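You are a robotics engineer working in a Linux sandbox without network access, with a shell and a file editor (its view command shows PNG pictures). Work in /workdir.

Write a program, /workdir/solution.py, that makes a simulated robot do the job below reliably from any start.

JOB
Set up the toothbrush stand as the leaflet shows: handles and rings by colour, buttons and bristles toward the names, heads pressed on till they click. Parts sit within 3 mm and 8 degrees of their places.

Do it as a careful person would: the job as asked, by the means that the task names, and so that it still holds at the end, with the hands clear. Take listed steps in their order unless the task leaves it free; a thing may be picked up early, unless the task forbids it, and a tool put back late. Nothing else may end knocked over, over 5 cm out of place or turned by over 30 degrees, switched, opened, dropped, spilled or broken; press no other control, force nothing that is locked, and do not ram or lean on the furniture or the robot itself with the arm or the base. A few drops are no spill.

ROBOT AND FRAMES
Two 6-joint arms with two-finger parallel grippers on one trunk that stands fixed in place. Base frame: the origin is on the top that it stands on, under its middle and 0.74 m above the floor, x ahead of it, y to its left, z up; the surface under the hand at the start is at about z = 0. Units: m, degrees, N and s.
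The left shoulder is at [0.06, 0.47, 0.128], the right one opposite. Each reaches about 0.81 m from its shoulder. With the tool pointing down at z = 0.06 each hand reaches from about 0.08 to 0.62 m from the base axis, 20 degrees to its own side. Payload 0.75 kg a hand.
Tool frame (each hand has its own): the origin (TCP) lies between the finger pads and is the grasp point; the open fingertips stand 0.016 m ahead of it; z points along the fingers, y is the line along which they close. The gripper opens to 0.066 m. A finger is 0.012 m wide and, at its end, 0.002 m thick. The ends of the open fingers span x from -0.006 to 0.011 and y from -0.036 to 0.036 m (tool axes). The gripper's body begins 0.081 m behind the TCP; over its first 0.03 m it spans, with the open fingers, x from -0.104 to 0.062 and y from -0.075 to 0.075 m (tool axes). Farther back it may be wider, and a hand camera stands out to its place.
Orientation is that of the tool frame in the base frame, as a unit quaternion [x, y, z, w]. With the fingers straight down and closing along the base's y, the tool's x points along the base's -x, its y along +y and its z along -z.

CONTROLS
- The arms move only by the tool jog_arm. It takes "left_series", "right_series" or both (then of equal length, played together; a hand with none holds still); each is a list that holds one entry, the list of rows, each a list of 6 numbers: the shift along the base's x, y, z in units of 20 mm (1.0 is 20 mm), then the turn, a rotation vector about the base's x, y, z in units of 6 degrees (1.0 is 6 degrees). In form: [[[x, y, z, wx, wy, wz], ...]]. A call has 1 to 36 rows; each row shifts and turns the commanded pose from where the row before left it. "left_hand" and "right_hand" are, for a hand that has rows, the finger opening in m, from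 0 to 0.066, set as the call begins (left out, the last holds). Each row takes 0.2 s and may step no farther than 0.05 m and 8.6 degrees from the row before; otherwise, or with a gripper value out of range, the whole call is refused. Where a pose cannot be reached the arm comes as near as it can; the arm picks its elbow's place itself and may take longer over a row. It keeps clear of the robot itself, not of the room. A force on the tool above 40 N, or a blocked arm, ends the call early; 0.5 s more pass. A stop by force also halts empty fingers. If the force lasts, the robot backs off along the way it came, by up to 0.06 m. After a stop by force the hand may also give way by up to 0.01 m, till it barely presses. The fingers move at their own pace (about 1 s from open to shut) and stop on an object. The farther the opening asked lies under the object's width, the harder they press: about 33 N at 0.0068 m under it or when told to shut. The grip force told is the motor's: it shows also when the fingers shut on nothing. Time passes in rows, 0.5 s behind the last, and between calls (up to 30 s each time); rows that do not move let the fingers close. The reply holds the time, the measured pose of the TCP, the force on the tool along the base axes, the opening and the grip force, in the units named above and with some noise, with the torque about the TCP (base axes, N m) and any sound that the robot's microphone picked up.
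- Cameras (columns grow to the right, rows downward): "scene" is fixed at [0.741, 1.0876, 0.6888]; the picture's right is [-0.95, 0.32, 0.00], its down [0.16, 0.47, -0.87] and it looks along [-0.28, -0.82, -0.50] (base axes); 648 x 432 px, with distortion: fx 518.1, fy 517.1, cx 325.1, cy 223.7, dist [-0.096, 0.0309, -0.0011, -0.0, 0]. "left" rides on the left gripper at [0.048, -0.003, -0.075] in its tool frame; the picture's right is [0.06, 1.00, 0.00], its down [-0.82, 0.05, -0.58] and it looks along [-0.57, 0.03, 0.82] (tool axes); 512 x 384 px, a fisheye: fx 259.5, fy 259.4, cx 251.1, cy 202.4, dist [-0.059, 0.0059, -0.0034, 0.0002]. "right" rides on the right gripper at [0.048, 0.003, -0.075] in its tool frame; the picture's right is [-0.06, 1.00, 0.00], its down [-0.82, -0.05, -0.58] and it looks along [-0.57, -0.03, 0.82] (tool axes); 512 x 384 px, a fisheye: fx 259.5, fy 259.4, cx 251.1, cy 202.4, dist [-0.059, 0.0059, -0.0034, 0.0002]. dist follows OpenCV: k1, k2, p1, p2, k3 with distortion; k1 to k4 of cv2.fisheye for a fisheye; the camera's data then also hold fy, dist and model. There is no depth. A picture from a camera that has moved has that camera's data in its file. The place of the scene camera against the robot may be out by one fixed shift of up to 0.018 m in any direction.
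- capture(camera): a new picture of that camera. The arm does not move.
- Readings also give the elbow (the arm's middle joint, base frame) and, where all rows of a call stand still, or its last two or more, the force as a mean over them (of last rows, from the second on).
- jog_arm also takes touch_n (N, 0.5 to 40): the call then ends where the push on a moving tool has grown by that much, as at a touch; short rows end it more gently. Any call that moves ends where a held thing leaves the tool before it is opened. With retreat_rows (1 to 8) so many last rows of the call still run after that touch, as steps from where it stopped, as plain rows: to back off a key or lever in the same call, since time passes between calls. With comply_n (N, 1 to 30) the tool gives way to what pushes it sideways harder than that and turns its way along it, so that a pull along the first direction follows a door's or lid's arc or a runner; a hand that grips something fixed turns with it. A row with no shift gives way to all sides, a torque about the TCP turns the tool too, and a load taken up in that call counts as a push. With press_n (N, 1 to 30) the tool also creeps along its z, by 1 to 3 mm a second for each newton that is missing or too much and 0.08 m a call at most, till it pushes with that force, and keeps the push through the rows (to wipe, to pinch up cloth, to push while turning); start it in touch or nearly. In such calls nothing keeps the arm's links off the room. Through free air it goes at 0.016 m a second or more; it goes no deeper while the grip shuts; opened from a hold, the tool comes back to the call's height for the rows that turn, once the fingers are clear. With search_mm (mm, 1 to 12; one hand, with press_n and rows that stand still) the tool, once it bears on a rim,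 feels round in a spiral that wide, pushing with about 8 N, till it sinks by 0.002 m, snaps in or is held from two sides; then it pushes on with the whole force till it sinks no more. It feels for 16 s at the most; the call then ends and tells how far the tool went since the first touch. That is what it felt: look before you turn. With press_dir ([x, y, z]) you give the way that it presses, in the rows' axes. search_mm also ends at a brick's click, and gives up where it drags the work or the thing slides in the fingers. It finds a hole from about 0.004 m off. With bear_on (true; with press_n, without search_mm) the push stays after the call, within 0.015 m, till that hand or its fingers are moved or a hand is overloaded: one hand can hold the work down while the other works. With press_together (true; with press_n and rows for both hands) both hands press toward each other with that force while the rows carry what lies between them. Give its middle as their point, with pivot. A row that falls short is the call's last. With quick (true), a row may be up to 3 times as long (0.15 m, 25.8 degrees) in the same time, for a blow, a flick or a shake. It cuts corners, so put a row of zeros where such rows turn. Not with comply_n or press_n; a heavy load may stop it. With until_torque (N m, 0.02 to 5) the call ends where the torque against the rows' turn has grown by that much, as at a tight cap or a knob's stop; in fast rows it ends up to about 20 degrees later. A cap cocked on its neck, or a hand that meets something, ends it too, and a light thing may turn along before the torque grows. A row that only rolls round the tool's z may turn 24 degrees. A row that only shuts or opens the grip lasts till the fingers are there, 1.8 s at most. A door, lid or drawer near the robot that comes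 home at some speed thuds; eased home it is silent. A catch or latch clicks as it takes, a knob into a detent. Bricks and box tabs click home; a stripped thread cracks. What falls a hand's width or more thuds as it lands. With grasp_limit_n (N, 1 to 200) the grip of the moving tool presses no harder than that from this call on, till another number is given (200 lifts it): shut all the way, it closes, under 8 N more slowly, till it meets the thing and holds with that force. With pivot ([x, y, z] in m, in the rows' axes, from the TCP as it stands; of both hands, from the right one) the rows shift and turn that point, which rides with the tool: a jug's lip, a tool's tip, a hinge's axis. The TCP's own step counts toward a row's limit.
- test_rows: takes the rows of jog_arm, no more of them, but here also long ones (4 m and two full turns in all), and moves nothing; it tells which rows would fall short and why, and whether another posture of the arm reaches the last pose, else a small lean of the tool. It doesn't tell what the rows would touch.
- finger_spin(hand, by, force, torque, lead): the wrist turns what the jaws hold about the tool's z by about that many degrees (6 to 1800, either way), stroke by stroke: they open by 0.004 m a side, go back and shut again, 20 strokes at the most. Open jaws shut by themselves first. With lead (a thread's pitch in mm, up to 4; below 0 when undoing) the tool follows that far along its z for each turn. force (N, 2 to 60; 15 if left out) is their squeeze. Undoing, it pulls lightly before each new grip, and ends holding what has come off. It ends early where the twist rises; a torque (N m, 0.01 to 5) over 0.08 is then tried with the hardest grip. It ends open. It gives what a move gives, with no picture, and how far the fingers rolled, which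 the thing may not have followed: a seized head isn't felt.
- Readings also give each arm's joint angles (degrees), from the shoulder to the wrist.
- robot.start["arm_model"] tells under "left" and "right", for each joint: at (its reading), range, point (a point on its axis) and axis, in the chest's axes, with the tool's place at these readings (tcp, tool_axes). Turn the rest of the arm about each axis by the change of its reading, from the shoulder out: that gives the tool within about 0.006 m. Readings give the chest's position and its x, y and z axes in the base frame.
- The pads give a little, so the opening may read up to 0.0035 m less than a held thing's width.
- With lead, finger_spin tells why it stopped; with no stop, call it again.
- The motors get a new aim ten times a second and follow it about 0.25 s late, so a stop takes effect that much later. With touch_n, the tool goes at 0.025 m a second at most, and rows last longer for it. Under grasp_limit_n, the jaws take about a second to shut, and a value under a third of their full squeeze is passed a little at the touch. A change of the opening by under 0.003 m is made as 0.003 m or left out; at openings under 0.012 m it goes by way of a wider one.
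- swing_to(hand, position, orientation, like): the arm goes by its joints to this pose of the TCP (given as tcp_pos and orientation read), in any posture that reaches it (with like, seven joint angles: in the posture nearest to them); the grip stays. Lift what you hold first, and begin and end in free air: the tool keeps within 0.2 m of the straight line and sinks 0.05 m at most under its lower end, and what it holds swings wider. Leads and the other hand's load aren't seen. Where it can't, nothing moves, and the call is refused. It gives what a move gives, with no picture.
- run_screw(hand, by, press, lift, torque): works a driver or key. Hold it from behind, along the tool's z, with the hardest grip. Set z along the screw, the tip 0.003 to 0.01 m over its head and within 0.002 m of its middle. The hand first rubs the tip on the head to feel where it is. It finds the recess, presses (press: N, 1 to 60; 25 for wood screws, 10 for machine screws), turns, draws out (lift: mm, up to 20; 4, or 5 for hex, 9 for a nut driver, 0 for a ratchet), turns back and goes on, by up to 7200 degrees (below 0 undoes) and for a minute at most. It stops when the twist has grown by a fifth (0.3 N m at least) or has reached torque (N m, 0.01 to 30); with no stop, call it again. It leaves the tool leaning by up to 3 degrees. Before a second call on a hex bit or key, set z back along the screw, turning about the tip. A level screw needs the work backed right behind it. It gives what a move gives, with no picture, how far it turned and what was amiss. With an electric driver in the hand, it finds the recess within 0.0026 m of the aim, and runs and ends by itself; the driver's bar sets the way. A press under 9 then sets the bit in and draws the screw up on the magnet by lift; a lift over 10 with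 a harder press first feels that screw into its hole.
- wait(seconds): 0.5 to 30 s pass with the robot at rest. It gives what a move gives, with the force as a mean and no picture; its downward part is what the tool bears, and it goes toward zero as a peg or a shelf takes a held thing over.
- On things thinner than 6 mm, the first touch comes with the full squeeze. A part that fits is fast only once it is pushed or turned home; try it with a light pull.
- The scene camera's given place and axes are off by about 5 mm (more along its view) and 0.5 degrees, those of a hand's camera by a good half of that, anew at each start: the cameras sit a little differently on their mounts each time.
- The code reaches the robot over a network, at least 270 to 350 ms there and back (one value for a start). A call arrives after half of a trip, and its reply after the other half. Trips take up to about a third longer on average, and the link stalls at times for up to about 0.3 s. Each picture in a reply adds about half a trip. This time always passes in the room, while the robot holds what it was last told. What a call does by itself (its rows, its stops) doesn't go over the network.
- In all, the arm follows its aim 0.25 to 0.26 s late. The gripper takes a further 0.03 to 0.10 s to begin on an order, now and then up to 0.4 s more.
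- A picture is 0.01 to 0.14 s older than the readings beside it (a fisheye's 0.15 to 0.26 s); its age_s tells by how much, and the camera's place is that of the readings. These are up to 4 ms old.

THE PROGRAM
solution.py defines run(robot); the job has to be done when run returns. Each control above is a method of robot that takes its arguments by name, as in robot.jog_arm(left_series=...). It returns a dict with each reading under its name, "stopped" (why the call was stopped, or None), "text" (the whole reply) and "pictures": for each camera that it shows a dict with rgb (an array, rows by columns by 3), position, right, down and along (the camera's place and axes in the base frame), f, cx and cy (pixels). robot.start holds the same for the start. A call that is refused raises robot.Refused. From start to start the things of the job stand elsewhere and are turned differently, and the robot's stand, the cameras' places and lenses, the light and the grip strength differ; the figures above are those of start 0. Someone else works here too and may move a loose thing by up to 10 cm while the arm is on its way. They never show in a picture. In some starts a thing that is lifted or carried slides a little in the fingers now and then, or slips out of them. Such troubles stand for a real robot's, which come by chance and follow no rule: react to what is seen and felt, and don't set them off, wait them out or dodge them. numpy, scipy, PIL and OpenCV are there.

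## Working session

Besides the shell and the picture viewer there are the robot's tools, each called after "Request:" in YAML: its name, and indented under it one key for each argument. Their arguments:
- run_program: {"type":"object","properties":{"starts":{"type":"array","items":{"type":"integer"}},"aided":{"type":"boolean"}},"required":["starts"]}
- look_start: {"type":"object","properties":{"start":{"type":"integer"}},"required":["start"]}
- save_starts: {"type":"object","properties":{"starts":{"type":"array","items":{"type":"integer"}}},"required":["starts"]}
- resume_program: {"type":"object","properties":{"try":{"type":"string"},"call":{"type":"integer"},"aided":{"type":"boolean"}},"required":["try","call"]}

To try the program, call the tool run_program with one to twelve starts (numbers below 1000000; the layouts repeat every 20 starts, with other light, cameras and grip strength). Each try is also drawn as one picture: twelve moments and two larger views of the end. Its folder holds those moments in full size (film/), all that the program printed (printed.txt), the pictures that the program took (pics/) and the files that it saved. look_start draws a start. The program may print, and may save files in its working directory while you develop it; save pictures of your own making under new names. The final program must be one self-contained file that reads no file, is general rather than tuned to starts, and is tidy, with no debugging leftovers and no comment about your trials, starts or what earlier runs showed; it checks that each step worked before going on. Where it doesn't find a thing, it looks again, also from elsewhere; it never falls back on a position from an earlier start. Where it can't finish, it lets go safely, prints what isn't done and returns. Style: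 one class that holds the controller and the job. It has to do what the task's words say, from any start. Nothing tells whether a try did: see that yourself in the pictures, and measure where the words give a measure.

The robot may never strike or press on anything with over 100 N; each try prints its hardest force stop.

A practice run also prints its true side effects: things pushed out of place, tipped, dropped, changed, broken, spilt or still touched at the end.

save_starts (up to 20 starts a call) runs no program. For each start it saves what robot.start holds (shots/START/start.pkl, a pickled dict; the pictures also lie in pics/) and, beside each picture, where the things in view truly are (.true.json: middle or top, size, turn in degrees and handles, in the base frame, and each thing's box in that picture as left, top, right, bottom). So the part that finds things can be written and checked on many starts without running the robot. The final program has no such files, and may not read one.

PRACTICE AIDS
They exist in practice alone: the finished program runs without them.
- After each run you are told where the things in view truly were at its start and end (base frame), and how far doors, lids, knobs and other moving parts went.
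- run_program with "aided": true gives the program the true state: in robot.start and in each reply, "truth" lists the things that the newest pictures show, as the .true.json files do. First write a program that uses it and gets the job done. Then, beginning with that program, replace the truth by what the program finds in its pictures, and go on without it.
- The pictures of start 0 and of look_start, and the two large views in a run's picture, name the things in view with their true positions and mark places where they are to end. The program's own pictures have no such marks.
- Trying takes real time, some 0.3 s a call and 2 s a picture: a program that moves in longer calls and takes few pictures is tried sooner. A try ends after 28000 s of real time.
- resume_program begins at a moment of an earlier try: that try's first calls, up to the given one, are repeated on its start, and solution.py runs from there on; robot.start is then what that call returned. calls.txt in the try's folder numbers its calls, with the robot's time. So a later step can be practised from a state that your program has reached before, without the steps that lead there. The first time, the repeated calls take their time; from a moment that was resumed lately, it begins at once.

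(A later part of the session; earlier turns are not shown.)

```bash
cd /workdir && cat src/50_motion.py src/55_looking.py
```

```text
    # ------------------------------------------------------------ keeping clear

    def distances(self, hand, points, skip=(), skim=np.inf, beside=PARKED):
        """How far points are from the table, all on it and the other arm in the posture beside.

        A flat top more than skim under a point does not count.
        """
        opening = self.arms[OTHER[hand]].opening if self.arms[OTHER[hand]].load else OPEN
        balls = [POST_BALLS, np.vstack(self.robot_balls(OTHER[hand], beside, opening)) + [0, 0, 0, 0.01]]
        height = points[..., 2]
        room = np.where(height > skim, 1, height)
        for thing in self.things:
            if thing in skip or any(one.hand == hand for one in [thing] + self.bases(thing)):
                continue
            if thing.kind in SLABS:
                size = SLABS[thing.kind]
                room = np.minimum(room, np.where(height - size[2] > skim, 1, box_distance(points, thing.T, size * [0.5, 0.5, 1])))
            elif thing.kind == 'leaflet':
                room = np.minimum(room, solid_distance(points, carry(thing.T, LEAFLET_BULK)) - 0.005)
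            if thing.kind in PART_BALLS or thing.kind == 'board':
                balls.append(self.balls_of(thing))
        return np.minimum(room, ball_distance(points, np.vstack(balls)))

    def clearance(self, hand, q, opening, load=None, skip=(), grasping=False, beside=PARKED):
        """The least distance from the arm in postures q to anything else.

        load is (kind, pose in the tool's frame) of what it carries. When grasping, the fingertips
        may skim the table and the slabs.
        """
        q = np.atleast_2d(q)
        balls = tool_balls(opening)
        if load:
            balls = np.vstack([balls, np.c_[carry(load[1], PART_BALLS[load[0]][:, :3]), PART_BALLS[load[0]][:, 3]]])
        tool, (upper, fore) = carry(forward(hand, q), balls[:, :3]), arm_balls(hand, q)
        points = np.concatenate([tool, upper, fore], 1)
        radii = np.r_[balls[:, 3], np.full(points.shape[1] - len(balls), LINK_RADIUS)]
        skim = np.where(grasping & (radii < 0.007), radii - 0.002, np.inf)
        from_base = np.linalg.norm(points[..., :2] - SHOULDER[hand][:2], axis=-1)
        ends = np.minimum(points[..., 1] - self.table[0, 1], self.table[1, 1] - points[..., 1]) + self.overhang
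        unseen = np.where((from_base > 0.15) & (self.ceiling > 0), points[..., 2] - self.ceiling, 1)
        room = np.min([self.distances(hand, points, skip, skim, beside), ends, unseen], 0)
        # The robot guards against meeting itself by its own readings, and with a margin.
        read = carry(forward(hand, q - self.arms[hand].error[OFFSETS]), balls[:, :3])
        upper_arm = np.linalg.norm(tool[:, :, None] - upper[:, None], axis=-1).min(-1) - LINK_RADIUS
        itself = np.minimum(upper_arm - 0.019, base_distance(read - SHOULDER[hand] * [1, 1, 0]) - 0.017) - balls[:, 3]
        return np.nan_to_num(np.minimum((room - radii).min(1), 2 * itself.min(1)), nan=-1)

    def ease(self, hand, q):
        """How far postures are from the joints' ends, from singular ones and from those that could not be reached."""
        barred = np.min([np.abs(q[..., :len(one)] - one).max(-1) - 8 * DEG for one in self.arms[hand].barred + [[np.inf]]], 0)
        q = q - self.arms[hand].error[OFFSETS]
        low = np.maximum(JOINT_RANGE[0] + 6 * DEG, np.array([-180, -180, 24, -180, 14, -180]) * DEG)
        high = JOINT_RANGE[1] - np.array([6, 5, 8, 6, 7, 6]) * DEG
        out = about(1, q[..., 1])[..., 0, :] @ UPPER_ARM + FOREARM * np.sin(q[..., 1] + q[..., 2])
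        return np.nan_to_num(np.min([np.minimum(q - low, high - q).min(-1), (out - 0.1) / FOREARM, barred], 0), nan=-1)

    def load_of(self, hand):
        thing = self.arms[hand].load
        return (thing.kind, thing.T) if thing else None

    def route(self, hand, goal):
        """Postures that lead from here to the posture goal through free air, or None; the way that it came is one choice."""
        arm, random, start = self.arms[hand], self.random, self.true_joints(hand)
        least_ease = min(self.ease(hand, np.array([start, goal])).min() - DEG, 0) - 2 * DEG

        def room(q):
            return self.clearance(hand, q, arm.opening, self.load_of(hand), beside=self.arms[OTHER[hand]].q)

        def through(corners):
            return np.vstack([corners[0]] + [np.linspace(a, b, int(np.linalg.norm((b - a) * SWEEP) / 0.012) + 2)[1:]
                                             for a, b in zip(corners, corners[1:])])

        def shortfall(corners):
            """How much room a way lacks; the farther from its ends, the more it needs."""
            path = through(corners)
            gone, left = np.r_[0, np.linalg.norm(np.diff(path, axis=0) * SWEEP, axis=1).cumsum()], room(path)
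            if left.min() <= min(0.006, left[0] - 0.004, left[-1] - 0.004):
                return 1
            wanted = np.minimum(np.minimum(left[0] + 0.15 * gone, left[-1] + 0.15 * (gone[-1] - gone)) - 0.003, 0.03)
            return max((wanted - left).max(), least_ease - self.ease(hand, path[1:]).min())

        def raised(q, lift, drift=0):
            T = forward(hand, q)
            back = unit((SHOULDER[hand] - T[:3, 3]) * [1, 1, 0])
            for inward in (0, 0.4, 0.8, 1.2) if lift else ():
                above = backward(hand, shifted(T, lift * (UP + drift + inward * back)))
                if self.ease(hand, above) > -3 * DEG:
                    return [above]
            return []

        def ways_out(q):
            steps = [raised(q, random.uniform(0.03, 0.18), random.normal(0, 0.4, 3) * [1, 1, 0]) for _ in range(30)]
            return sorted(steps, key=lambda step: shortfall([q] + step) - 0.3 * min(room(step)[0], 0.04) if step else 1)[:5]

        def options():
            for a, b in LIFTS:
                yield raised(start, a) + raised(goal, b)
            for n in range(2, len(arm.trail) + 1):
                yield arm.trail[::-1][:n] + raised(goal, 0.1)
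            outs, ins = ways_out(start), ways_out(goal)
            for k in range(150):
                middle = start + (goal - start) * random.uniform(0, 1, 6)
                middle[[1, 2, 4]] = random.uniform([-50, 45, 30], [15, 100, 100]) * DEG
                yield outs[k % 5] + [middle] + ins[k // 5 % 5]

        least, best = 0.012, None
        for corners in options():
            lacking = shortfall([start] + corners + [goal])
            if lacking < least:
                least, best = lacking, [start] + corners + [goal]
            if least <= 0:
                break
        if best is None:
            return None
        arm.trail = (arm.trail + best)[-16:]
        return through(best)[1:]

    # ------------------------------------------------------------ moving

    @staticmethod
    def friction(hand, q):
        """Half the band within which each joint's command may move without moving the joint."""
        return FRICTION + FRICTION_PER_LOAD * np.abs(weight_torque(hand, q))

    def send(self, hand, aims, pace=0.04, rest=2, **options):
        """Plays commanded poses as rows, no row longer than pace."""
        arm, rows = self.arms[hand], []
        for aim in aims:
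            d = gap(arm.aim, aim)
            n = int(max(np.linalg.norm(d[:3]) / pace, np.linalg.norm(d[3:]) / (8 * DEG))) + 1
            rows += [(d / n / np.array([0.02] * 3 + [6 * DEG] * 3)).tolist()] * n
            arm.aim = aim
        rows += [[0.0] * 6] * rest
        for i in range(0, len(rows), 36):
            try:
                self.take_reading(self.robot.jog_arm(**{hand + '_series': [rows[i:i + 36]]}, **options))
            except self.robot.Refused as refusal:
                self.guess_aim(hand)
                raise Setback(f'a move was refused: {refusal}')
            stopped = self.reading['stopped']
            if stopped:
                self.guess_aim(hand)
                arm.aim = self.read_pose(hand)
                self.overhang -= 0.015 * ('arm on something' in stopped and abs(self.reading[hand + '_elbow'][1]) > 0.5)
                raise Setback(f'the {hand} arm was stopped: {stopped}')
            if 'out of reach' in self.reading['text']:
                arm.barred += [self.posture_for(hand, arm.aim)] * (len(rows) > rest)
                self.guess_aim(hand)
                raise Setback(f'the {hand} arm fell short')
            if self.has_dropped(hand):
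                raise Setback(f'the {arm.load.name} slipped out')

    def guess_aim(self, hand):
        """Takes the commanded pose to be the one that holds the arm where it is, and learns its lag anew."""
        arm = self.arms[hand]
        arm.aim = forward(hand, arm.q - SAG * weight_torque(hand, arm.q))
        arm.lag, arm.doubt = np.tile([0.0, 1.0], (6, 1)), np.tile(np.diag([DEG ** 2, 0.3 ** 2]), (6, 1, 1))

    def has_dropped(self, hand):
        arm = self.arms[hand]
        return bool(arm.load) and (arm.opening < 0.003 or 'left the tool' in str(self.reading['stopped']))

    def follow(self, hand, path, pace=0.04, touching=False, push=np.zeros(6), **options):
        """Leads the joints along true postures, making up for their sag and their friction.

        push holds further torques for the joints. Unless the tool is touching something, what the
        joints then fall short by is learnt for the next move.
        """
        arm = self.arms[hand]
        before = last = arm.q
        way, aims = np.zeros(6), []
        for true in path:
            q = true - self.joint_error(hand, true)
            moving = np.abs(q - last) > 0.02 * DEG
            way, last = np.where(moving, np.sign(q - last), way), np.where(moving, q, last)
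            friction = self.friction(hand, q)
            lead = arm.lag[:, 0] + arm.lag[:, 1] * friction * way + SAG * (push - weight_torque(hand, q))
            aims.append(forward(hand, q + lead))
        self.send(hand, aims, pace, **options)
        if not touching:
            short, moved = q - arm.q, arm.q - before
            if np.abs(short).max() > 8 * DEG:
                self.guess_aim(hand)
                raise Setback(f'the {hand} arm did not arrive')
            slipped = np.sign(moved) * ((way == 0) & (np.abs(moved) > 0.3 * DEG))
            slope = np.c_[np.abs(way + slipped), friction * (way + slipped)]
            arm.doubt += np.diag([0.012 * np.abs(moved).max() + 0.03 * DEG, 0.02]) ** 2
            spread = np.einsum('jab,jb->ja', arm.doubt, slope)
            gain = spread / ((spread * slope).sum(1) + self.scatter(hand, q) ** 2)[:, None]
            arm.lag = arm.lag + gain * (short - arm.lag[:, 1] * friction * slipped)[:, None]
            arm.doubt -= gain[:, :, None] * spread[:, None]

    def scatter(self, hand, q):
        """How far from its aim each joint comes to rest by chance."""
        return 0.08 * DEG + 0.2 * self.friction(hand, q)

    def posture_for(self, hand, T):
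        """The true posture near the present one that puts the tool at T."""
        return joints_near(hand, nudged(T, -self.arms[hand].error[WANDER]), self.true_joints(hand))

    def line(self, hand, T, point=PAD, step=0.004, force=0.0, **options):
        """Moves the tool straight to T, there to push down with the given force.

        Each joint that moves adds scatter, so those that would help less than that in bringing the
        given point of the tool to its place are held still.
        """
        here, start = self.tool(hand), self.true_joints(hand)
        d = gap(here, T)
        n = int(max(np.linalg.norm(d[:3]) / step, np.linalg.norm(d[3:]) / (2 * DEG))) + 1
        parts = np.r_[0.1, np.arange(1, n + 1)] / n if n > 1 else np.ones(1)
        path = np.array([self.posture_for(hand, nudged(here, d * part)) for part in parts])
        J = lever(T[:3, :3] @ point) @ jacobian(hand, path[-1])
        matters = J * np.array([1, 1, 0.3, 0.03, 0.03, 0.02])[:, None]
        noise = np.square(matters * self.scatter(hand, start)).sum(0)
        options_of_joints = []
        for used in JOINT_SETS:
            change = (start - path[-1]) * ~used
            change[used] = np.linalg.lstsq(matters[:, used], -matters @ change, rcond=None)[0]
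            options_of_joints.append((np.square(matters @ change).sum() + noise[used].sum(), used, change))
        _, used, change = min(options_of_joints, key=lambda option: option[0])
        path = np.where(used, path + parts[:, None] * change, start)
        self.follow(hand, path, push=-force * J[2], **options)

    def miss(self, hand, T, point=PAD):
        """How far the given point of the tool is from where it is at pose T."""
        return carry(self.tool(hand), point) - carry(T, point)

    def settle(self, hand, T, point=PAD, tolerance=0.0004, tries=4):
        """Brings the tool to T, till the given point of it is over its place within tolerance."""
        arm = self.arms[hand]
        lag, held_up = arm.lag, True
        for attempt in range(tries):
            off = np.linalg.norm(self.miss(hand, T, point) * [1, 1, 0.3])
            if off < tolerance * (1 + attempt / tries) and np.linalg.norm(gap(self.tool(hand), T)[3:]) < 1.5 * DEG:
                return
            self.line(hand, T, point)
            held_up &= self.miss(hand, T, point)[2] > 0.004
        if held_up:
            arm.lag = lag
            raise Setback(f'something is in the {hand} hand\'s way')

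    def travel(self, hand, T):
        goal = backward(hand, T)
        if self.ease(hand, goal) < -4.5 * DEG:
            raise Setback(f'out of the {hand} arm\'s reach')
        self.go_to_posture(hand, goal)

    def go_to_posture(self, hand, goal):
        path = self.route(hand, goal)
        if path is None:
            self.arms[hand].barred += [goal[:3]] * (goal is not PARKED)
            raise Setback(f'no free way for the {hand} arm')
        self.go_along(hand, path)

    def go_along(self, hand, path):
        load = self.arms[hand].load
        if load and load.kind == 'head':
            load.unsure = True
        keep = np.unique(np.r_[np.arange(1, len(path), 2), len(path) - 2, len(path) - 1].clip(0))
        self.follow(hand, path[keep], rest=3)

    def fingers(self, hand, opening, force=200):
        self.send(hand, [], rest=6, grasp_limit_n=force, **{hand + '_hand': float(np.clip(opening, 0, OPEN))})

    # ------------------------------------------------------------ choosing where to look from

    def beside(self, hand):
        """The posture of the other arm while this one looks: it makes way unless it holds something."""
        other = self.arms[OTHER[hand]]
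        return other.q if other.load else PARKED

    def sight(self, hand, cameras, points, skip=()):
        """Which of the points the hand's camera would see from each of these poses."""
        view = self.arms[hand].view
        self.aim_view(view)
        mask, load = self.hand_mask(view, self.arms[hand].opening), self.load_of(hand)
        if load:
            balls = PART_BALLS[load[0]]
            self.draw_balls(mask, view, np.c_[carry(view.T @ inverse(self.mount(hand)) @ load[1], balls[:, :3]), balls[:, 3]])
        clear = cv2.erode(1 - mask.astype(np.float32), np.ones((25, 25)), borderValue=0)
        seen = sample(clear, pixels(view, carry(inverse(cameras), points))) > 0.5
        i, j = np.nonzero(seen)
        toward = cameras[i, :3, 3] - points[j]
        far, gone = np.linalg.norm(toward, axis=1), np.full(len(i), 0.004)
        for _ in range(12 if len(i) else 0):
            room = self.distances(hand, points[j] + toward * (gone / far)[:, None], skip, beside=self.beside(hand))
            seen[i, j] &= room > 0
            gone = np.minimum(gone + np.maximum(room, 0.006), far)
        return seen

    def viewpoints(self, hand, points, span, near=None, views=(), skip=(), normals=None):
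        """The best postures from which the camera sees the points, and otherwise than in views.

        They are close to the posture near, if one is given, and face the points' normals, if they have any.
        """
        n, random, mount = 4500, self.random, self.mount(hand)
        home = self.true_joints(hand) if near is None else near
        R = hand_axes(random.uniform(-np.pi, np.pi, n), random.uniform(-35, 65, n) * DEG) @ about(0, random.normal(0, 0.2, n))
        R[::4] = Rotation.from_rotvec(random.normal(0, 0.2, (len(R[::4]), 3))).as_matrix() @ forward(hand, home)[:3, :3]
        ray = unit(np.c_[random.uniform(-0.5, 0.5, n), random.uniform(-0.55, -0.15, n), np.ones(n)]) @ mount[:3, :3].T
        reach = np.einsum('nij,nj->ni', R, mount[:3, 3] + ray * random.uniform(*span, (n, 1)))
        aimed = random.integers(len(points), size=n)
        tools = pose(points[aimed] - reach, R)
        cameras, q = tools @ mount, backward(hand, tools)
        toward = cameras[:, None, :3, 3] - points
        worth = np.exp(-(0.3 if near is None else 1) * np.linalg.norm((q - home) * [1, 1, 1, 0.6, 0.6, 0.3], axis=1))
        worth = worth[:, None] / (0.1 + np.linalg.norm(toward, axis=-1))
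        toward = unit(toward)
        if normals is not None:
            worth = worth * np.clip((toward * normals).sum(-1) - 0.6, 0, 0.35)
        for view in views:
            shown = sample(1 - view.blocked.astype(np.float32), project(view, points)) > 0.5
            worth = worth * (1 - 0.8 * shown * np.maximum((toward * unit(view.T[:3, 3] - points)).sum(-1), 0) ** 4)
        order = np.flatnonzero((self.ease(hand, q) > 0) & (worth.sum(1) > 0))
        order = order[np.argsort(-worth[order].sum(1) * random.uniform(0.4, 1, len(order)))][:400]
        if len(order):
            room = self.clearance(hand, q[order], self.arms[hand].opening, self.load_of(hand), beside=self.beside(hand))
            order = order[room > 0.02][:60]
        if not len(order):
            return []
        worth = (worth[order] * self.sight(hand, cameras[order], points, skip)).sum(1)
        return q[order[np.argsort(-worth)[:min(3, (worth > 0).sum())]]]

    def look(self, hand, points, span, **wishes):
        """Goes to a good viewpoint and takes a picture; None where there is none."""
        for q in self.viewpoints(hand, points, span, **wishes):
            if self.beside(hand) is PARKED:
                self.park(OTHER[hand])
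            path = self.route(hand, q)
            if path is not None:
                self.go_along(hand, path)
                return self.capture(hand)
        return None

    def park(self, hand):
        if np.abs(self.true_joints(hand) - PARKED).max() > 5 * DEG:
            self.go_to_posture(hand, PARKED)

    def rise(self, hand, height):
        """Lifts the tool straight up to this height, leaning it outward as far as its reach asks."""
        tool = self.tool(hand)
        axis = np.cross(unit((tool[:3, 3] - SHOULDER[hand]) * [1, 1, 0]), UP)
        lifted = [nudged(tool, np.r_[max(height - tool[2, 3], 0) * UP, axis * lean]) for lean in np.arange(0, 50, 5) * DEG]
        ease = self.ease(hand, backward(hand, np.array(lifted)))
        self.line(hand, lifted[np.minimum(ease, 0).argmax()], step=0.02)

    def table_points(self, spacing, margin=0.03):
        x, y = (np.arange(low + margin, high - margin, spacing) for low, high in self.table.T)
        return np.stack(np.meshgrid(x, y, [0.015]), -1).reshape(-1, 3)
```

```bash
cd /workdir && cat src/57_tracking.py src/60_planning.py
```

```text
    # ------------------------------------------------------------ keeping track of things

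    def slides(self, view, part):
        """The likeliest new poses of a held part: turned about the line of the pads, and shifted along their faces."""
        slope = np.stack(np.gradient(cv2.GaussianBlur(view.image, (0, 0), 0.8), axis=(1, 0)), -1)
        across = np.linalg.norm(slope @ about(2, np.arange(8) * np.pi / 8)[:, :2, 0].T.astype(np.float32), axis=2)
        edges = ndimage.maximum_filter(np.clip((across - np.roll(across, 4, -1)) / 4, 0, 1), (3, 3, 1))
        free, tool = 1 - self.hidden_mask(view, part), self.tool(part.hand)
        axis = self.where(part)[:3, 2]
        slip = np.arange(0, SLIP[part.kind], 0.0006)
        down, aside = np.stack(np.meshgrid(np.r_[slip, -slip[1:]], np.arange(-2, 3) * 0.002)).reshape(2, -1)
        shifts, pivot = np.outer(down, axis) + np.outer(aside, np.cross(axis, tool[:3, 1])), PAD - [0, 0, 0.005]
        found = []
        for angle in np.arange(-45, 46, 1.5) * DEG:
            T = tool @ pose(pivot, about(1, angle)) @ pose(-pivot) @ part.T
            eye = carry(inverse(T), view.T[:3, 3])
            points, along = outline(part.kind, eye, 4 * np.linalg.norm(eye) / view.focal[0])[:2]
            du, dv = (project(view, carry(T, points + 1e-4 * along)) - project(view, carry(T, points))).T
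            ways = np.round(np.arctan2(du, -dv) * 8 / np.pi).astype(int) % 8
            uv = project(view, carry(T, points) + shifts[:, None])
            u, v = np.moveaxis(np.round(uv).astype(int).clip(0, np.array(free.shape[::-1]) - 1), -1, 0)
            score = (edges[v, u, ways] * free[v, u]).sum(1) / (free[v, u].sum(1) + 0.2 * len(points) + 1)
            score -= 0.1 * np.abs(angle) + 0.04 * np.abs(down) / SLIP[part.kind] + 20 * np.abs(aside)
            found.append((score.max(), shifted(T, shifts[score.argmax()])))
        return [T for _, T in sorted(found, key=lambda one: -one[0])[:12:2]]

    def find_in_hand(self, view, part):
        """Tells whether a held part has slid between the pads, and notes where to."""
        tool, here, own = self.tool(part.hand), self.where(part), view.name == part.hand
        vague = own and part.kind == 'head'

        def fitted(T, prior):
            fit = self.fit(view, part, T, prior)
            if not fit:
                return 0, T
            T = nudged(T, fit.nudge)
            telling, turned = 0.1 + (fit.normals[:, 1] * own) ** 2 + (not own), np.linalg.norm(np.cross(T[:3, 2], here[:3, 2]))
            return telling @ fit.good / (telling.sum() + 2) - (0.8 if vague else 0.15) * min(turned, 0.15), T

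        unmoved = fitted(here, self.seeming_doubt(view, part))[0]
        part.slid = (unmoved, 0)  # DEV
        if unmoved > (0.45 if vague else 0.7 if own else 0.8) or not (own or unmoved):
            return False
        free = np.kron(np.eye(2), tool[:3, :3]) * SLIDE_IN_HAND
        quality, T = max((fitted(T, free @ free.T) for T in [here] + self.slides(view, part)), key=lambda one: one[0])
        part.slid = (unmoved, quality)  # DEV
        if quality < max(unmoved + (0.18 if own else 0.1), 0.55):
            return False
        part.T, part.unsure = inverse(tool) @ T, True
        self.loosen(part, SLIDE_IN_HAND)
        fit = self.fit(view, part, T, self.seeming_doubt(view, part))
        return bool(fit) and self.absorb(view, part, fit)

    def view_from_side(self, part, *wanted):
        """Has the other hand look at a held part that may have slid: its own hand sees poorly how it leans."""
        if not part.unsure:
            return
        hand, views, fitted = OTHER[part.hand], [], 0
        points = np.tile(carry(self.where(part), np.linspace(0.05, 1, 5)[:, None] * LENGTH[part.kind] * UP), (2, 1))
        normals = unit(np.repeat([1, -1], 5)[:, None] * self.tool(part.hand)[:3, 1] + 0.3 * UP)
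        self.loosen(part, SLIDE_UNSEEN)
        for attempt in range(5):
            before = part.T
            view = self.look(hand, points, (0.14, 0.25 + 0.07 * attempt), views=views, skip=[part],
                             normals=normals if attempt < 3 else None)
            if view:
                views.append(view)
                self.track(view, part, *wanted)
                fitted += part.verdict == FITTED
                settled = np.linalg.norm(gap(before, part.T)[:3]) < 0.0025 and not by_stem(part.kind, inverse(part.T))
                if part.verdict == FITTED and (settled or fitted > 1):
                    break
        part.unsure = False
        self.park(hand)

    def measure(self, view, thing):
        """Observes a thing; if the view does not fit, tries whether it has slid a little."""
        if thing.hand:
            return FITTED if self.find_in_hand(view, thing) else self.observe(view, thing)
        verdict = self.observe(view, thing)
        if verdict in (FITTED, HIDDEN) or thing.kind == 'leaflet':
            return verdict
        kept = self.covariance.copy(), thing.steady
        for scale in SLACK_IN_STAND.get(thing.kind, (1, 3)) if thing.base is self.stand else (1, 3):
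            self.loosen(thing, scale * (SLIDE_IN_SEAT if thing.base and thing.kind != 'ring' else SLIDE_ON_TABLE))
            if self.observe(view, thing, 0.72) == FITTED:
                return FITTED
        self.covariance, thing.steady = kept
        return verdict

    def track(self, view, *wanted):
        """Measures the wanted things and all else that a view shows close by; raises a setback if one is gone."""
        eye = view.T[:3, 3]
        far = [np.linalg.norm(self.where(thing)[:3, 3] - eye) / (0.3 if thing.kind in PROFILES else 0.6) for thing in self.things]
        rank = [(thing.hand != view.name, bool(thing.hand), thing.kind not in SLABS, self.is_worn(thing), thing not in wanted, d)
                for thing, d in zip(self.things, far)]
        for i in sorted(range(len(rank)), key=rank.__getitem__):
            thing = self.things[i]
            thing.verdict = HIDDEN
            if thing.lost or any(base.lost or base.hand for base in self.bases(thing)) or (far[i] > 1 and thing not in wanted):
                continue
            if thing.hand == view.name and thing.kind == 'head' and not thing.unsure:
                continue
            urgent = thing in wanted or thing.hand or thing.kind in SLABS
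            thing.verdict = (self.see_ring if self.is_worn(thing) else self.measure if urgent else self.observe)(view, thing)
            thing.fits += thing.verdict == FITTED
            if thing.verdict == FITTED or (thing.hand and thing.verdict != GONE):
                self.see_facing(view, thing)
            if thing.verdict == GONE and not thing.clicked:
                thing.missed += 3 if thing in wanted and not thing.hand and not self.is_worn(thing) else 1
                thing.unsure = True
            elif thing.verdict == FITTED or (thing.verdict == THERE and not thing.hand):
                thing.missed, thing.excused = 0, False
            if thing.missed > 2 and not thing.hand:
                thing.lost = view.veto = True
        if view.veto:
            self.views = [kept for kept in self.views if kept.veto]
            raise Setback('something is not where it was')

    @staticmethod
    def is_worn(thing):
        return thing.kind == 'ring' and thing.base is thing.holder

    def see_facing(self, view, thing):
        if thing.kind in FACED and tilt_of(self.where(thing)) < 15 * DEG:
            (self.see_button if thing.kind == 'handle' else self.see_bristles)(view, thing)

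    def check(self, hand, *wanted):
        self.track(self.capture(hand), *wanted)

    def features(self, thing):
        """Points of a thing that a view of it should show."""
        if thing.kind == 'stand':
            return carry(thing.T, np.c_[HOLE_X, np.zeros(5), np.full(5, 0.034)])
        if thing.kind in SLABS:
            return carry(thing.T, box_corners(SLABS[thing.kind] * [0.5, 0.5, 1])[1::2] + 0.004 * UP)
        if self.is_worn(thing):
            return self.features(thing.holder)
        return carry(thing.T, np.array([0.35, 0.7, 1.0])[:, None] * LENGTH[thing.kind] * UP)

    def facing_features(self, part):
        """Points and normals of the places where a part may show which way it faces."""
        if part.kind == 'head':
            return carry(part.T, [[0, 0, 0.092], [0, 0, 0.094]]), np.array([UP, UP])
        angles = np.zeros(1) if part.facing else np.arange(0, 360, 45) * DEG
        radial = np.c_[np.sin(angles), -np.cos(angles), 0 * angles]
        return carry(part.T, 0.017 * radial + BUTTON_Z * UP), unit(radial + 0.35 * UP) @ part.T[:3, :3].T

    def hands_for(self, point):
        return sorted(HANDS, key=lambda hand: abs(np.linalg.norm(point - SHOULDER[hand]) - 0.35))

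    def study(self, part):
        """Looks at a part from close by, till two views agree on where it is and which way it faces."""
        views, hands = [], self.hands_for(part.T[:3, 3])
        worn, seated = self.is_worn(part), part.base is part.holder
        unsettled = part.kind == 'ring' and not worn
        for attempt in range(12):
            facing = part.kind in FACED and tilt_of(part.T) < 15 * DEG and part.facing < 2 + seated
            if part.fits > (not worn) and not facing and not unsettled:
                return
            points, normals = self.facing_features(part) if facing and attempt % 4 < 3 else (self.features(part), None)
            view = self.look(hands[attempt // 4 % 2], points, (0.12, 0.2 + 0.01 * attempt), views=views, normals=normals,
                             skip=self.riders(part.holder if worn else part) * (normals is None))
            if view is None:
                continue
            views.append(view)
            self.track(view, part, *[part.holder] * worn)
            if len(views) in (2, 5) and not seated and (unsettled or not part.fits):
                unsettled = False
                if not self.find(part, views):
                    raise Setback(f'the {part.name} is not where it seemed to be')
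                part.fits = sum(self.observe(seen, part) == FITTED for seen in views)
            if facing and part.kind == 'head' and not part.facing and len(views) > 1:
                self.face_head(views, part)
        part.fits += seated and not part.missed and part.holder is not self.stand
        if not part.fits:
            part.lost = True
            raise Setback(f'the {part.name} cannot be made out')

    def confirm(self, thing):
        """Looks whether a thing is still where it was."""
        views = []
        for hand in np.repeat(self.hands_for(thing.T[:3, 3]), 2):
            view = self.look(str(hand), self.features(thing), (0.2, 0.38), views=views)
            if view:
                views.append(view)
                self.track(view, thing)
                if thing.verdict == FITTED:
                    return
        thing.lost = True

    def locate(self):
        """Looks for what is lost: first at what it sat on, then round where it was last, then all over the table."""
        for thing in self.things:
            if thing.lost and thing.base and not thing.excused and not self.bases(thing)[-1].lost:
                thing.excused = True
                self.confirm(self.bases(thing)[-1])
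        for attempt in range(10):
            lost = [thing for thing in self.things if thing.lost and thing not in self.given_up]
            if lost and self.views:
                lowest_lost = [thing for thing in lost if not any(base in lost for base in self.bases(thing))]
                self.find_all(lowest_lost, self.views, 0.02 * attempt)
                lost = [thing for thing in lost if thing.lost]
            self.ceiling = max([HEIGHTS[thing.kind] for thing in lost], default=0)
            if not lost:
                return
            last, points = lost[0].T[:3, 3], self.table_points(0.04)
            close = np.linalg.norm((points - last)[:, :2], axis=1) < 0.1 + 0.04 * attempt
            points = points[close] if attempt < 6 and last[2] > -0.5 and close.any() else self.table_points(0.07)
            for hand in self.hands_for(last)[:1 + (attempt > 1)]:
                view = self.look(hand, points, (0.22, 0.4) if attempt < 4 else (0.3, 0.55), views=self.views)
                if view and not self.stand.lost:
                    self.observe(view, self.stand)
            if attempt == 2:
                self.capture('scene')
        self.given_up += lost
        self.ceiling = 0

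    def survey(self):
        """Lifts the hands, looks the table over from above, and sets both arms by the stand."""
        for hand in HANDS:
            self.fingers(hand, OPEN)
            self.rise(hand, HEIGHTS['leaflet'] + 0.05)
        for hand in HANDS:
            self.park(hand)
            self.fit_fingers(self.capture(hand))
        self.views = []
        self.find_table([self.capture('scene')])
        for attempt in range(6):
            place, score = max((self.search(self.stand, [view]) for view in self.views), key=lambda found: found[1])
            points = self.table_points(0.06)
            points = points[(np.abs(points[:, 1]) < 0.5) & (points[:, 0] > -0.1)]
            if score > FOUND['stand']:
                points = np.vstack([points[np.abs(points[:, 0] - place[0, 3]) < 0.3],
                                    carry(place, np.linspace([-0.16, 0, 0.035], [0.16, 0, 0.035], 40))])
            for hand in HANDS:
                for _ in range(1 if attempt else 3):
                    view = self.look(hand, points, (0.35, 0.6), views=[view for view in self.views if view.name == hand])
                    if view:
                        self.fit_fingers(view)
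            agreed = [view.name for view in self.find_stand(self.views)]
            if all(hand in agreed for hand in HANDS):
                break
        if self.stand.lost:
            raise Setback('the stand cannot be found')
        self.find_table(self.views)
        self.locate()
        heads = [head for head in self.heads if head.base is self.board]
        if sum(carry(inverse(self.board.T), head.T[:3, 3])[0] for head in heads) < 0:
            self.spin(self.board, np.pi, 0)
        for head in heads:
            self.spin(head, yaw_of(self.board.T) - yaw_of(head.T), 10 * DEG)

    def calibrate(self, hand):
        """Looks at the stand from several sides, which tells what is wrong in the arm's readings."""
        self.locate()
        views = []
        for _ in range(4):
            view = self.look(hand, self.features(self.stand), (0.16, 0.3), views=views)
            if view:
                views.append(view)
                self.fit_fingers(view)
                self.track(view, self.stand)

    # ------------------------------------------------------------ choosing the hand, the grip and the way

    def goal(self, part):
        """The pose in which a part sits in its place; buttons and bristles face as the stand does."""
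        T = part.holder.T @ pose(part.seat)
        return T @ upright((0, 0, 0), yaw_of(self.stand.T) - yaw_of(T))

    def offset(self, part):
        """Where a part is against its goal: aside, above, its lean and its turn."""
        T = inverse(self.goal(part)) @ self.where(part)
        return np.hypot(T[0, 3], T[1, 3]), T[2, 3], tilt_of(T), yaw_of(T) * (part.kind in FACED)

    def engaged(self, part, slack=0.004):
        """Whether a part is in its hole or on its shaft."""
        aside, above, lean, _ = self.offset(part)
        return part.clicked or (aside < slack and above < ENTRY[part.kind] - 0.004 and lean < 12 * DEG)

    def is_fast(self, part):
        """Whether a head is so far on its shaft that the handle would come along if it were lifted."""
        return part.clicked or (part.kind == 'head' and self.engaged(part) and self.offset(part)[1] > -0.002)

    def room_at(self, hand, part, q, opening):
        skip = [part] + (self.riders(part.holder) if part.holder.kind == 'handle' else [])
        return self.clearance(hand, q, opening, skip=skip, grasping=True)

    def merit(self, hand, part, tools, lenience=0.0, most=np.inf):
        """How well a hand can work on a part at these tool poses: up to 1.5, and -9 where it cannot.

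        In each row of poses only so many of those within reach are weighed.
        """
        flat = tools.reshape(-1, 4, 4)
        q, above = backward(hand, flat), backward(hand, shifted(flat, HOVER * UP))
        lenience = max(lenience, 3 * DEG * (part.hand == hand or self.setbacks > 2))
        ease = np.minimum(self.ease(hand, q), self.ease(hand, above)) + lenience
        merit = np.full(len(flat), -9.0)
        reached = np.atleast_1d(((ease > 0) & (np.abs(q - above).max(1) < 35 * DEG)).reshape(tools.shape[:-2]))
        reached = np.flatnonzero(reached & (reached.cumsum(-1) <= most))
        for chosen in np.array_split(reached, len(reached) // 400 + 1) if len(reached) else ():
            room = self.room_at(hand, part, np.vstack([q[chosen], above[chosen]]), OPENINGS[part.kind]).reshape(2, -1).min(0)
            good = (np.clip(room / 0.015, 0, 1) + np.clip(ease[chosen] / (24 * DEG), 0.05, 0.5)) * np.clip(room / 0.005, 0.2, 1)
            merit[chosen] = np.where(room > (-0.001 if lenience else 0.001), good, -9)
        return merit.reshape(tools.shape[:-2])

    def goal_merit(self, hand, part, G):
        """For each grasp: the merit of bringing the part to its goal with it, and that goal."""
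        goals = self.goal(part) @ SPINS[:1 if part.kind in FACED else None]
        merit = self.merit(hand, part, goals[:, None] @ G)
        return merit.max(0), goals[merit.argmax(0)]

    def spots(self, part, hand, n=400):
        """Free places on the table where a hand may put a part down for a new grip, and how cramped each is."""
        points = self.table_points(0.01, 0.06) * [1, 1, 0.5]
        reach = [np.linalg.norm(points - SHOULDER[one], axis=1) for one in HANDS]
        points = points[(reach[HANDS.index(hand)] < 0.74) & (np.min(reach, 0) > 0.2)]
        room = self.distances(hand, points, [part], 0) - PROFILES[part.kind][:, 0].max() - 0.015
        cramped = np.clip(1 - room / 0.06, 0, 1) + 0.5 * ~self.on_table(points, 0.12) + 1.5 * (points[:, 0] < 0.15)
        liking = (room > 0) * np.exp(-cramped - np.linalg.norm(points - self.goal(part)[:3, 3], axis=1) / 0.15)
        chosen = self.random.choice(len(points), n, p=liking / liking.sum())
        return upright(points[chosen] * [1, 1, 0], self.random.uniform(-np.pi, np.pi, n)), cramped[chosen]

    def onward_merit(self, part, spots):
        """For each spot: the merit of the best way to bring the part from there to its goal."""
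        G, _, against = grasps(part.kind, np.eye(4))
        best = np.full(len(spots), -9.0)
        for hand in HANDS:
            there = self.goal_merit(hand, part, G)[0]
            chosen = np.argsort(against - there + self.random.uniform(0, 0.5, len(G)))[:np.clip((there > 0).sum(), 1, 200)]
            merit = np.minimum(self.merit(hand, part, spots[:, None] @ G[chosen], most=12), there[chosen])
            best = np.maximum(best, (merit - against[chosen]).max(1))
        return best

    def starts(self, part):
        """The ways in which a part may be held, hand by hand."""
        if part.hand:
            return [Record(hand=part.hand, T=part.T, G=inverse(part.T)[None], width=[None], against=np.zeros(1), merit=np.ones(1))]
        found = []
        for T in [part.T] + [part.T @ RING_FLIPPED] * int(part.kind == 'ring' and tilt_of(part.T) > 70 * DEG):
            G, width, against = grasps(part.kind, T)
            for hand in HANDS:
                merit = self.merit(hand, part, T @ G)
                ok = (merit > 0) & (not self.arms[hand].load)
                if ok.any():
                    found.append(Record(hand=hand, T=T, G=G[ok], width=width[ok], against=against[ok], merit=merit[ok]))
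        return found

    @staticmethod
    def new_plan(start, i, worth, target, seated, final):
        return Record(worth=worth, hand=start.hand, T=start.T, G=start.G[i], width=start.width[i], target=target,
                      seated=seated, final=final)

    def direct_plan(self, part, start, whim=0.0):
        merit, goals = self.goal_merit(start.hand, part, start.G)
        worth = np.sort([merit, start.merit], 0).T @ [0.8, 0.2] - start.against + whim * self.random.random(len(merit))
        return self.new_plan(start, worth.argmax(), worth.max(), goals[worth.argmax()], True, True)

    def relay_plan(self, part, start, whim, to_goal):
        """The best way to leave a part for a new grip: on the table, or a handle in its hole and turned any way."""
        order = np.argsort(start.against - start.merit + self.random.uniform(0, 0.1 + whim, len(start.G)))
        chosen = order[np.sort(np.unique(start.G[order, 2].round(3), axis=0, return_index=True)[1])]
        G, (spots, cramped) = start.G[chosen], self.spots(part, start.hand)
        seats = self.goal(part) @ SPINS[:None if to_goal and part.kind == 'handle' else 0]
        spots, cramped = np.vstack([spots, seats]), np.r_[cramped, np.full(len(seats), 0.5)]
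        seated = np.arange(len(spots)) >= len(spots) - len(seats)
        targets = spots[:, None] @ leaning(part.kind, G)
        worth = np.minimum(self.merit(start.hand, part, targets @ G, most=8), start.merit[chosen]) - start.against[chosen]
        # A head that is held low on its stem stands poorly by itself.
        worth -= 0.6 * by_stem(part.kind, G)
        picked = np.arange(len(spots)), worth.argmax(1)
        kept = np.argsort(-np.minimum(worth[picked], 0.3) - 0.3 * seated + self.random.uniform(0, 0.3, len(spots)))[:150]
        total = np.minimum(worth[picked][kept], np.maximum(self.onward_merit(part, spots[kept]), -2)) - 0.4 * cramped[kept]
        i = kept[total.argmax()]
        return self.new_plan(start, chosen[picked[1][i]], total.max() - 0.3, targets[picked][i], seated[i], False)

    def plan(self, part, whim=0.0, to_goal=True):
        """The best next move of a part: to its goal, or to where another grip gets it there.

        whim adds chance to the choice, so that what has failed is not simply done again.
        """
        starts = self.starts(part)
        plans = [self.direct_plan(part, start, whim) for start in starts if to_goal and self.is_known(part)]
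        for start in [] if self.is_fast(part) else starts * 3:
            if any(plan.worth > (0 if part.hand else 0.3) for plan in plans if plan.final or start is starts[0]):
                break
            plans.append(self.relay_plan(part, start, whim, to_goal and self.is_seen(part)))
        best = max(plans, key=lambda plan: plan.worth, default=None)
        if not best or best.worth < -4:
            raise Setback(f'no way to handle the {part.name}')
        return best

    def pair_heads(self, handles):
        """Gives each loose head that one of these handles to which it is brought most easily."""
        loose = [head for head in self.heads if head.base is not head.holder]
        free = [head.holder for head in loose]
        worth = np.zeros((len(loose), len(free)))
        for row, head in zip(worth, loose):
            starts = [] if head.lost else self.starts(head)
            by_relay = max([(start.merit - start.against).max() for start in starts], default=0) - 1
            for k, head.holder in enumerate(free):
                row[k] = max([self.direct_plan(head, start).worth for start in starts] + [by_relay])
        for i, k in zip(*linear_sum_assignment(worth, maximize=True)):
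            loose[i].holder = free[k]
        self.heads.sort(key=lambda head: handles.index(head.holder))
```

```bash
cd /workdir && cat src/70_handling.py src/80_job.py; cat dev/build.sh
```

```text
    # ------------------------------------------------------------ taking and putting

    def open_round(self, hand, part, tool, force=200):
        """Opens the fingers to pass a part at this pose of the tool; wider than they must where there is room."""
        narrow = OPENINGS[part.kind][1]
        wide = min(narrow + 0.009, OPEN)
        roomy = self.room_at(hand, part, backward(hand, tool), wide)[0] > 0.006
        self.fingers(hand, wide if roomy or by_stem(part.kind, inverse(part.T) @ tool) else narrow, force)

    def pick(self, part, plan):
        """Takes a part as planned, and lifts it unless it only needs turning or pushing where it sits."""
        hand, kind, arm = plan.hand, part.kind, self.arms[plan.hand]
        part.T = plan.T
        grip = (carry(plan.G, PAD) * UP).clip(0, LENGTH[kind])
        planned = shifted(part.T @ plan.G, -carry(part.T, grip))

        def tool_at(height):
            return shifted(planned, carry(part.T, grip) + height * UP)

        self.park(OTHER[hand])
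        self.open_round(hand, part, tool_at(0))
        high = backward(hand, tool_at(2 * HOVER))
        if self.ease(hand, high) > 0 and self.clearance(hand, high, arm.opening)[0] > 0.012:
            self.go_to_posture(hand, high)
            self.check(hand, part)
        self.travel(hand, tool_at(HOVER))
        self.check(hand, part)
        self.confirm_way(part, hand, tool_at(0))
        self.line(hand, tool_at(0.012))
        self.check(hand, part)
        self.line(hand, tool_at(0.002))
        self.settle(hand, tool_at(0), tolerance=0.0007)
        stays = self.is_fast(part) or (plan.final and self.engaged(part) and abs(self.offset(part)[3]) < 30 * DEG)
        self.fingers(hand, 0, SQUEEZE[kind])
        self.views = []
        if abs(arm.opening + 0.0015 - plan.width) > 0.004:
            part.fits = 0
            self.loosen(part, 2 * SLIDE_ON_TABLE)
            raise Setback(f'the grip on the {part.name} is amiss')
        if part.base:
            self.loosen(part.base, 0.4 * SLIDE_ON_TABLE)
        self.attach(part, hand, grip)
        if not stays:
            self.line(hand, shifted(self.tool(hand), HOVER * UP), touching=True)
        self.check(hand, part)

    def ease_off(self, hand):
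        self.line(hand, self.tool(hand), touching=True)

    def let_go(self, part, T, spread, base=None):
        """Eases off, opens and lifts the hand; the part is then looked for at T."""
        hand, arm = part.hand, self.arms[part.hand]
        self.ease_off(hand)
        arm.load, self.views = None, []
        self.relocate(part, T, spread, base)
        part.fits, part.facing = 0, min(part.facing, 2)
        force = SLACK_GRIP if part.kind == 'head' and not base else SQUEEZE[part.kind]
        if force == SLACK_GRIP:
            # The strain in the pads would flick a head over if they opened from a firm grip.
            self.fingers(hand, 0, force)
        self.open_round(hand, part, self.tool(hand), force)
        self.line(hand, shifted(self.tool(hand), HOVER * UP), touching=True)
        self.check(hand)

    def set_down(self, part, target, forced=False):
        """Puts the held part on the table, unless that was only for want of knowing how it is held."""
        hand, unknown = part.hand, not self.is_known(part)

        def tool_at(height):
            return shifted(target, height * UP) @ inverse(part.T)

        self.park(OTHER[hand])
        if self.engaged(part, 0.008):
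            self.back_off(part)
        self.travel(hand, tool_at(HOVER))
        self.check(hand)
        self.view_from_side(part)
        if unknown and self.is_known(part) and not forced:
            return
        self.confirm_way(part, hand, tool_at(0))
        seen = self.is_seen(part)
        if seen:
            self.line(hand, tool_at(0.012), part.T[:3, 3])
            self.check(hand)
            self.settle(hand, tool_at(0.004), part.T[:3, 3], 0.002)
        for height in (-0.003, -0.006, -0.009) if seen else np.arange(0.03, -0.02, -0.005):
            self.line(hand, tool_at(height), part.T[:3, 3], step=0.002, touching=True)
            held_up = self.miss(hand, tool_at(height), part.T[:3, 3])[2]
            if (held_up > 0.0018 and lowest(part.kind, self.where(part)) < 0.001) or (held_up > 0.005 and not seen):
                break
        T, falls = self.where(part), tilt_of(target) > DEG
        spread = 0.005 if falls else 0.0015
        self.let_go(part, upright(carry(T, 0.004 * UP) * [1, 1, 0], yaw_of(T)), [spread, spread, 0.0002, 0.002, 0.002, 2 * DEG])

    def confirm_way(self, part, hand, tool):
        if self.merit(hand, part, tool, 4 * DEG) < 0:
            raise Setback(f'no room to work on the {part.name}')

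    def fit_in(self, part, target):
        """Brings the held part into its seat, presses it home and lets it go there."""
        hand, kind, holder = part.hand, part.kind, part.holder
        spin = upright((0, 0, 0), yaw_of(target) - yaw_of(self.goal(part)))
        slant = self.slant_for(part, target)

        def tool_at(height, aside=np.zeros(3)):
            lean = slant * np.clip((height - ENTRY[kind] + 0.013) / 0.006, 0, 1)
            place = self.goal(part) @ spin @ pose(height * UP)
            return nudged(place, np.r_[aside + 0.012 * np.cross(UP, lean), lean]) @ inverse(part.T)

        self.park(OTHER[hand])
        part.tries += 1
        if self.engaged(part, 0.008):
            aside = self.aside(part) / 2
            self.line(hand, tool_at(self.offset(part)[1] + 0.001, aside), part.T[:3, 3], touching=True)
        else:
            self.aim_at_seat(part, backward(hand, tool_at(HOVER)))
            self.travel(hand, tool_at(HOVER))
            self.check_hold(part)
            self.confirm_way(part, hand, tool_at(0))
            self.line(hand, tool_at(ENTRY[kind] + 0.008), part.T[:3, 3])
            aside = self.feel_in(part, tool_at)
        self.press_home(part, tool_at, aside)
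        if kind == 'head' and not part.clicked:
            self.ease_off(hand)
            part.unsure = True
            self.check_hold(part)
        _, above, _, turned = self.offset(part)
        if not (self.is_fast(part) if kind == 'head' else above < 0.0045):
            self.back_off(part)
            raise Setback(f'the {part.name} does not go home')
        self.loosen(self.stand, 0.4 * SLIDE_ON_TABLE)
        if holder is not self.stand:
            self.loosen(holder, 0.3 * SLIDE_IN_SEAT)
        stuck = above * (kind == 'head' and not part.clicked)
        self.let_go(part, self.goal(part) @ upright(stuck * UP, turned), [0.0003, 0.0003, 0.0012, 0.5 * DEG, 0.5 * DEG, 1.5 * DEG], holder)

    def slant_for(self, part, target):
        """How to lean the cup, so that one side of its foot dips into the recess first and guides the rest.

        It leans toward a finger, since that way it cannot turn between the pads.
        """
        if part is not self.cup:
            return np.zeros(3)
        slants = np.outer([1, -1], CUP_SLANT * unit(np.cross((target @ inverse(part.T))[:3, 1], UP)))
        places = nudged_many(shifted(target, 0.016 * UP), np.c_[np.zeros((2, 3)), slants])
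        merit = self.merit(part.hand, part, places @ inverse(part.T))
        return slants[merit.argmax()] * (merit.max() > 0)

    def back_off(self, part):
        """Lifts a held part just clear of its seat."""
        rise = max(ENTRY[part.kind] + 0.005 - self.offset(part)[1], 0.003)
        self.line(part.hand, shifted(self.tool(part.hand), rise * UP), part.T[:3, 3], touching=True)

    def aside(self, part):
        return (self.where(part) - self.goal(part))[:3, 3] * [1, 1, 0]

    def aim_at_seat(self, part, near):
        """Measures the hole or the shaft from postures close to the one in which the part will go there."""
        holder, views, fitted = part.holder, [], 0
        points = carry(self.goal(part), [[x, y, 0.024] for x, y in ((0, 0), (0.02, 0), (-0.02, 0), (0, 0.02), (0, -0.02))])
        if holder is not self.stand:
            points = carry(holder.T, np.array([[0.07], [0.1], [0.13], [0.146]]) * UP)
        for attempt in range(6):
            view = self.look(part.hand, points, (0.13, 0.22 + 0.03 * attempt), near=near, views=views,
                             skip=self.riders(holder) * (holder is not self.stand))
            if view:
                views.append(view)
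                self.track(view, holder)
                fitted += holder.verdict == FITTED
            if fitted > (part.kind != 'handle'):
                return
        if not fitted:
            holder.lost = True
            raise Setback(f'the {holder.name} cannot be made out')

    def feel_in(self, part, tool_at):
        """Lowers the part lightly at the likeliest place of its seat till it sinks in; tells where that was."""
        hand, entry, play = part.hand, ENTRY[part.kind], PLAY[part.kind]
        guesses = np.c_[self.random.normal(0, 1, (500, 2)) * self.random.choice([0.0008, 0.002], (500, 1)), np.zeros(500)]
        catches = np.exp(-0.5 * np.square(guesses[:, None] - guesses).sum(-1) / (play ** 2 + 0.0004 ** 2))
        belief, aside = np.ones(len(guesses)), np.zeros(3)
        for poke in range(12):
            part.unsure |= part.kind == 'head' and poke % 4 == 3
            self.check_hold(part)
            self.settle(hand, tool_at(entry + 0.003, aside), part.T[:3, 3], 0.0003 + 0.3 * play)
            aimed = aside + self.miss(hand, tool_at(entry + 0.003, aside), part.T[:3, 3]) * [1, 1, 0]
            self.line(hand, tool_at(entry - 0.005, aside), part.T[:3, 3], step=0.002, touching=True)
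            tried = aside + self.miss(hand, tool_at(entry - 0.005, aside), part.T[:3, 3]) * [1, 1, 0]
            if self.offset(part)[1] < entry - 0.002:
                if self.push_down(part, tool_at, tried) < 0.0025:
                    return tried
            else:
                # A part that stands on a rim drifts aside, so that only the first stretch of its way was truly tried.
                tried = aimed + (tried - aimed) * min(1, 0.001 / (np.linalg.norm(tried - aimed) + 1e-9))
            if self.engaged(part, 0.008) and self.offset(part)[1] < WELL_IN[part.kind]:
                self.check_hold(part)
                if self.engaged(part, 0.008):
                    return tried / 2
            if poke and self.offset(part)[1] > entry + 0.004:
                raise Setback(f'something is in the {part.name}\'s way')
            belief *= 1 - 0.75 * np.exp(-0.5 * np.square(guesses - np.linspace(aimed, tried, 6)[:, None]).sum(2).min(0) / play ** 2)
            aside = guesses[(catches @ belief).argmax()]
            self.back_off(part)
        raise Setback(f'the {part.name} does not go in')

    def check_hold(self, part):
        """Looks whether a part that is close to its seat still sits in the fingers as it did."""
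        self.check(part.hand, part.holder)
        self.view_from_side(part, part.holder)
        if not self.is_seen(part):
            raise Setback(f'the {part.name} has moved in the fingers')

    def push_down(self, part, tool_at, aside, force=0):
        """Lowers a part that has entered its seat as far as it slides; tells how high over the seat it stays."""
        above = self.offset(part)[1]
        for _ in range(6):
            tool = tool_at(max(above - 0.007, -0.002), aside)
            self.line(part.hand, tool, part.T[:3, 3], step=0.002, force=force, touching=True)
            before, above = above, self.offset(part)[1]
            tipping = above > WELL_IN[part.kind] and np.linalg.norm(self.miss(part.hand, tool, part.T[:3, 3])[:2]) > 0.0028
            if above < 0.0003 or above > before - 0.0012 or tipping:
                break
        return above

    def press_home(self, part, tool_at, aside):
        """Presses harder and harder till the part is on its seat; a head, till it clicks."""
        for force in range(0, PRESS[part.kind] + 1, 4):
            if part.clicked or self.offset(part)[1] < (-0.003 if part.kind == 'head' else 0.0015):
                return
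            self.push_down(part, tool_at, aside, force + 8 * (part.kind == 'head'))

    def recover(self):
        """After a setback: notes what has dropped, leaves a head that is fast, opens empty hands and lifts them."""
        for hand, arm in self.arms.items():
            part = arm.load
            if self.has_dropped(hand):
                self.relocate(part, pose(self.where(part)[:3, 3] * [1, 1, 0]), np.zeros(6), None)
                part.lost, arm.load, self.views = True, None, []
            elif part and self.is_fast(part):
                self.put_aside(part)
            if not arm.load and self.reading[hand + '_finger_force'] > 1:
                self.fingers(hand, arm.opening + 0.02)
            if self.clearance(hand, self.true_joints(hand), arm.opening, self.load_of(hand))[0] < 0.01 and not (
                    arm.load and self.engaged(part, 0.008)):
                self.rise(hand, self.tool(hand)[2, 3] + 0.03)

    # ------------------------------------------------------------ the job

    @staticmethod
    def is_seen(part):
        return part.fits > 0 and part.missed < 3

    def is_known(self, part):
        return self.is_seen(part) and (part.facing > 1 or part.kind not in FACED)

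    def in_place(self, part):
        if part.lost or part.hand or part.holder.lost or not self.is_known(part):
            return False
        aside, above, lean, turned = self.offset(part)
        pressed = any(rider.clicked for rider in self.riders(part))
        seated = part.kind != 'head' and aside < 0.0025 and above < 0.0025 and lean < 5 * DEG
        return (pressed or seated) and abs(turned) < 5 * DEG

    def is_due(self, part):
        """Whether all is in place that has to be there before this part."""
        if part.holder is self.stand:
            return True
        return self.in_place(part.holder) and (part.kind == 'ring' or self.in_place(self.rings[self.handles.index(part.holder)]))

    def persist(self, step, *arguments, tries=4):
        """Repeats a step after setbacks; tells whether it came to its end."""
        troubled = False
        for _ in range(tries):
            try:
                if troubled:
                    self.recover()
                step(*arguments)
                return True
            except (Setback, ValueError) as setback:
                self.note(setback)
                troubled = True
                self.setbacks += 1
        return False

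    def note(self, setback):
        print('Setback:', setback)

    def bring(self, part):
        """Works on a part till it is seen in its place."""
        for _ in range(6):
            self.locate()
            if part.lost or part.holder.lost:
                return
            whim = min(0.15 * self.setbacks, 1)
            if not part.hand:
                self.study(part)
                if self.in_place(part):
                    return
                self.pick(part, self.plan(part, whim))
            plan = self.plan(part, whim, to_goal=part.tries < 2)
            if plan.seated:
                self.fit_in(part, plan.target)
            else:
                self.set_down(part, plan.target)

    def put_aside(self, part):
        """Frees the hand of a part that could not be brought to its place."""
        if part.hand and self.engaged(part, 0.008):
            self.let_go(part, self.where(part), SLIDE_IN_SEAT, part.holder)
        elif part.hand:
            self.set_down(part, self.plan(part, 1, to_goal=False).target, forced=True)

    def inspect(self, handle):
        """Looks anew at the button of a handle in its place, since later work may have turned it."""
        self.locate()
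        if self.in_place(handle):
            handle.facing = 2
            self.loosen(handle, SLIDE_IN_SEAT * [0.3, 0.3, 0.1, 0.3, 0.3, 2])
            self.study(handle)

    def steps(self):
        """The parts, step by step as the leaflet lists them; within a step the far places come first."""
        worker = SHOULDER[self.hands_for(self.stand.T[:3, 3])[0]]
        handles = sorted(self.handles, key=lambda handle: -np.linalg.norm(self.goal(handle)[:3, 3] - worker))
        for head, handle in zip(self.heads, handles):
            head.holder, head.seat = handle, HEAD_SEAT * UP
        return [handles, [self.rings[self.handles.index(handle)] for handle in handles], self.heads, [self.cup]]

    def assemble(self, steps):
        for step in steps:
            if step is self.heads:
                self.persist(self.pair_heads, steps[0])
            for attempt, part in product(range(3), step):
                if self.is_due(part) and not self.in_place(part):
                    self.setbacks = 2 * attempt
                    self.given_up = [thing for thing in self.given_up if thing is not part]
                    for arm in self.arms.values():
                        arm.barred = []
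                    self.persist(self.bring, part, tries=6)
                    self.persist(self.put_aside, part, tries=6)
                    if part.hand:
                        return

    def do_job(self):
        if not self.persist(self.survey):
            print('Nothing is done: the stand cannot be found.')
            return
        for hand in HANDS:
            self.persist(self.calibrate, hand)
        steps = self.steps()
        self.assemble(steps)
        for handle in self.handles:
            self.persist(self.inspect, handle)
        self.assemble(steps)
        for hand in HANDS:
            self.persist(self.park, hand)
        for part in sum(steps, []):
            if not self.in_place(part):
                print('Not done:', part.name, '' if part.holder is self.stand else 'on the ' + part.holder.name)


def run(robot):
    ToothbrushJob(robot).do_job()
#!/bin/bash
# usage: dev/build.sh [extra files]  -> solution.py
cd /workdir && cat src/*.py "$@" > solution.py && python3 -c "import ast;ast.parse(open('solution.py').read())" && wc -l solution.py
```

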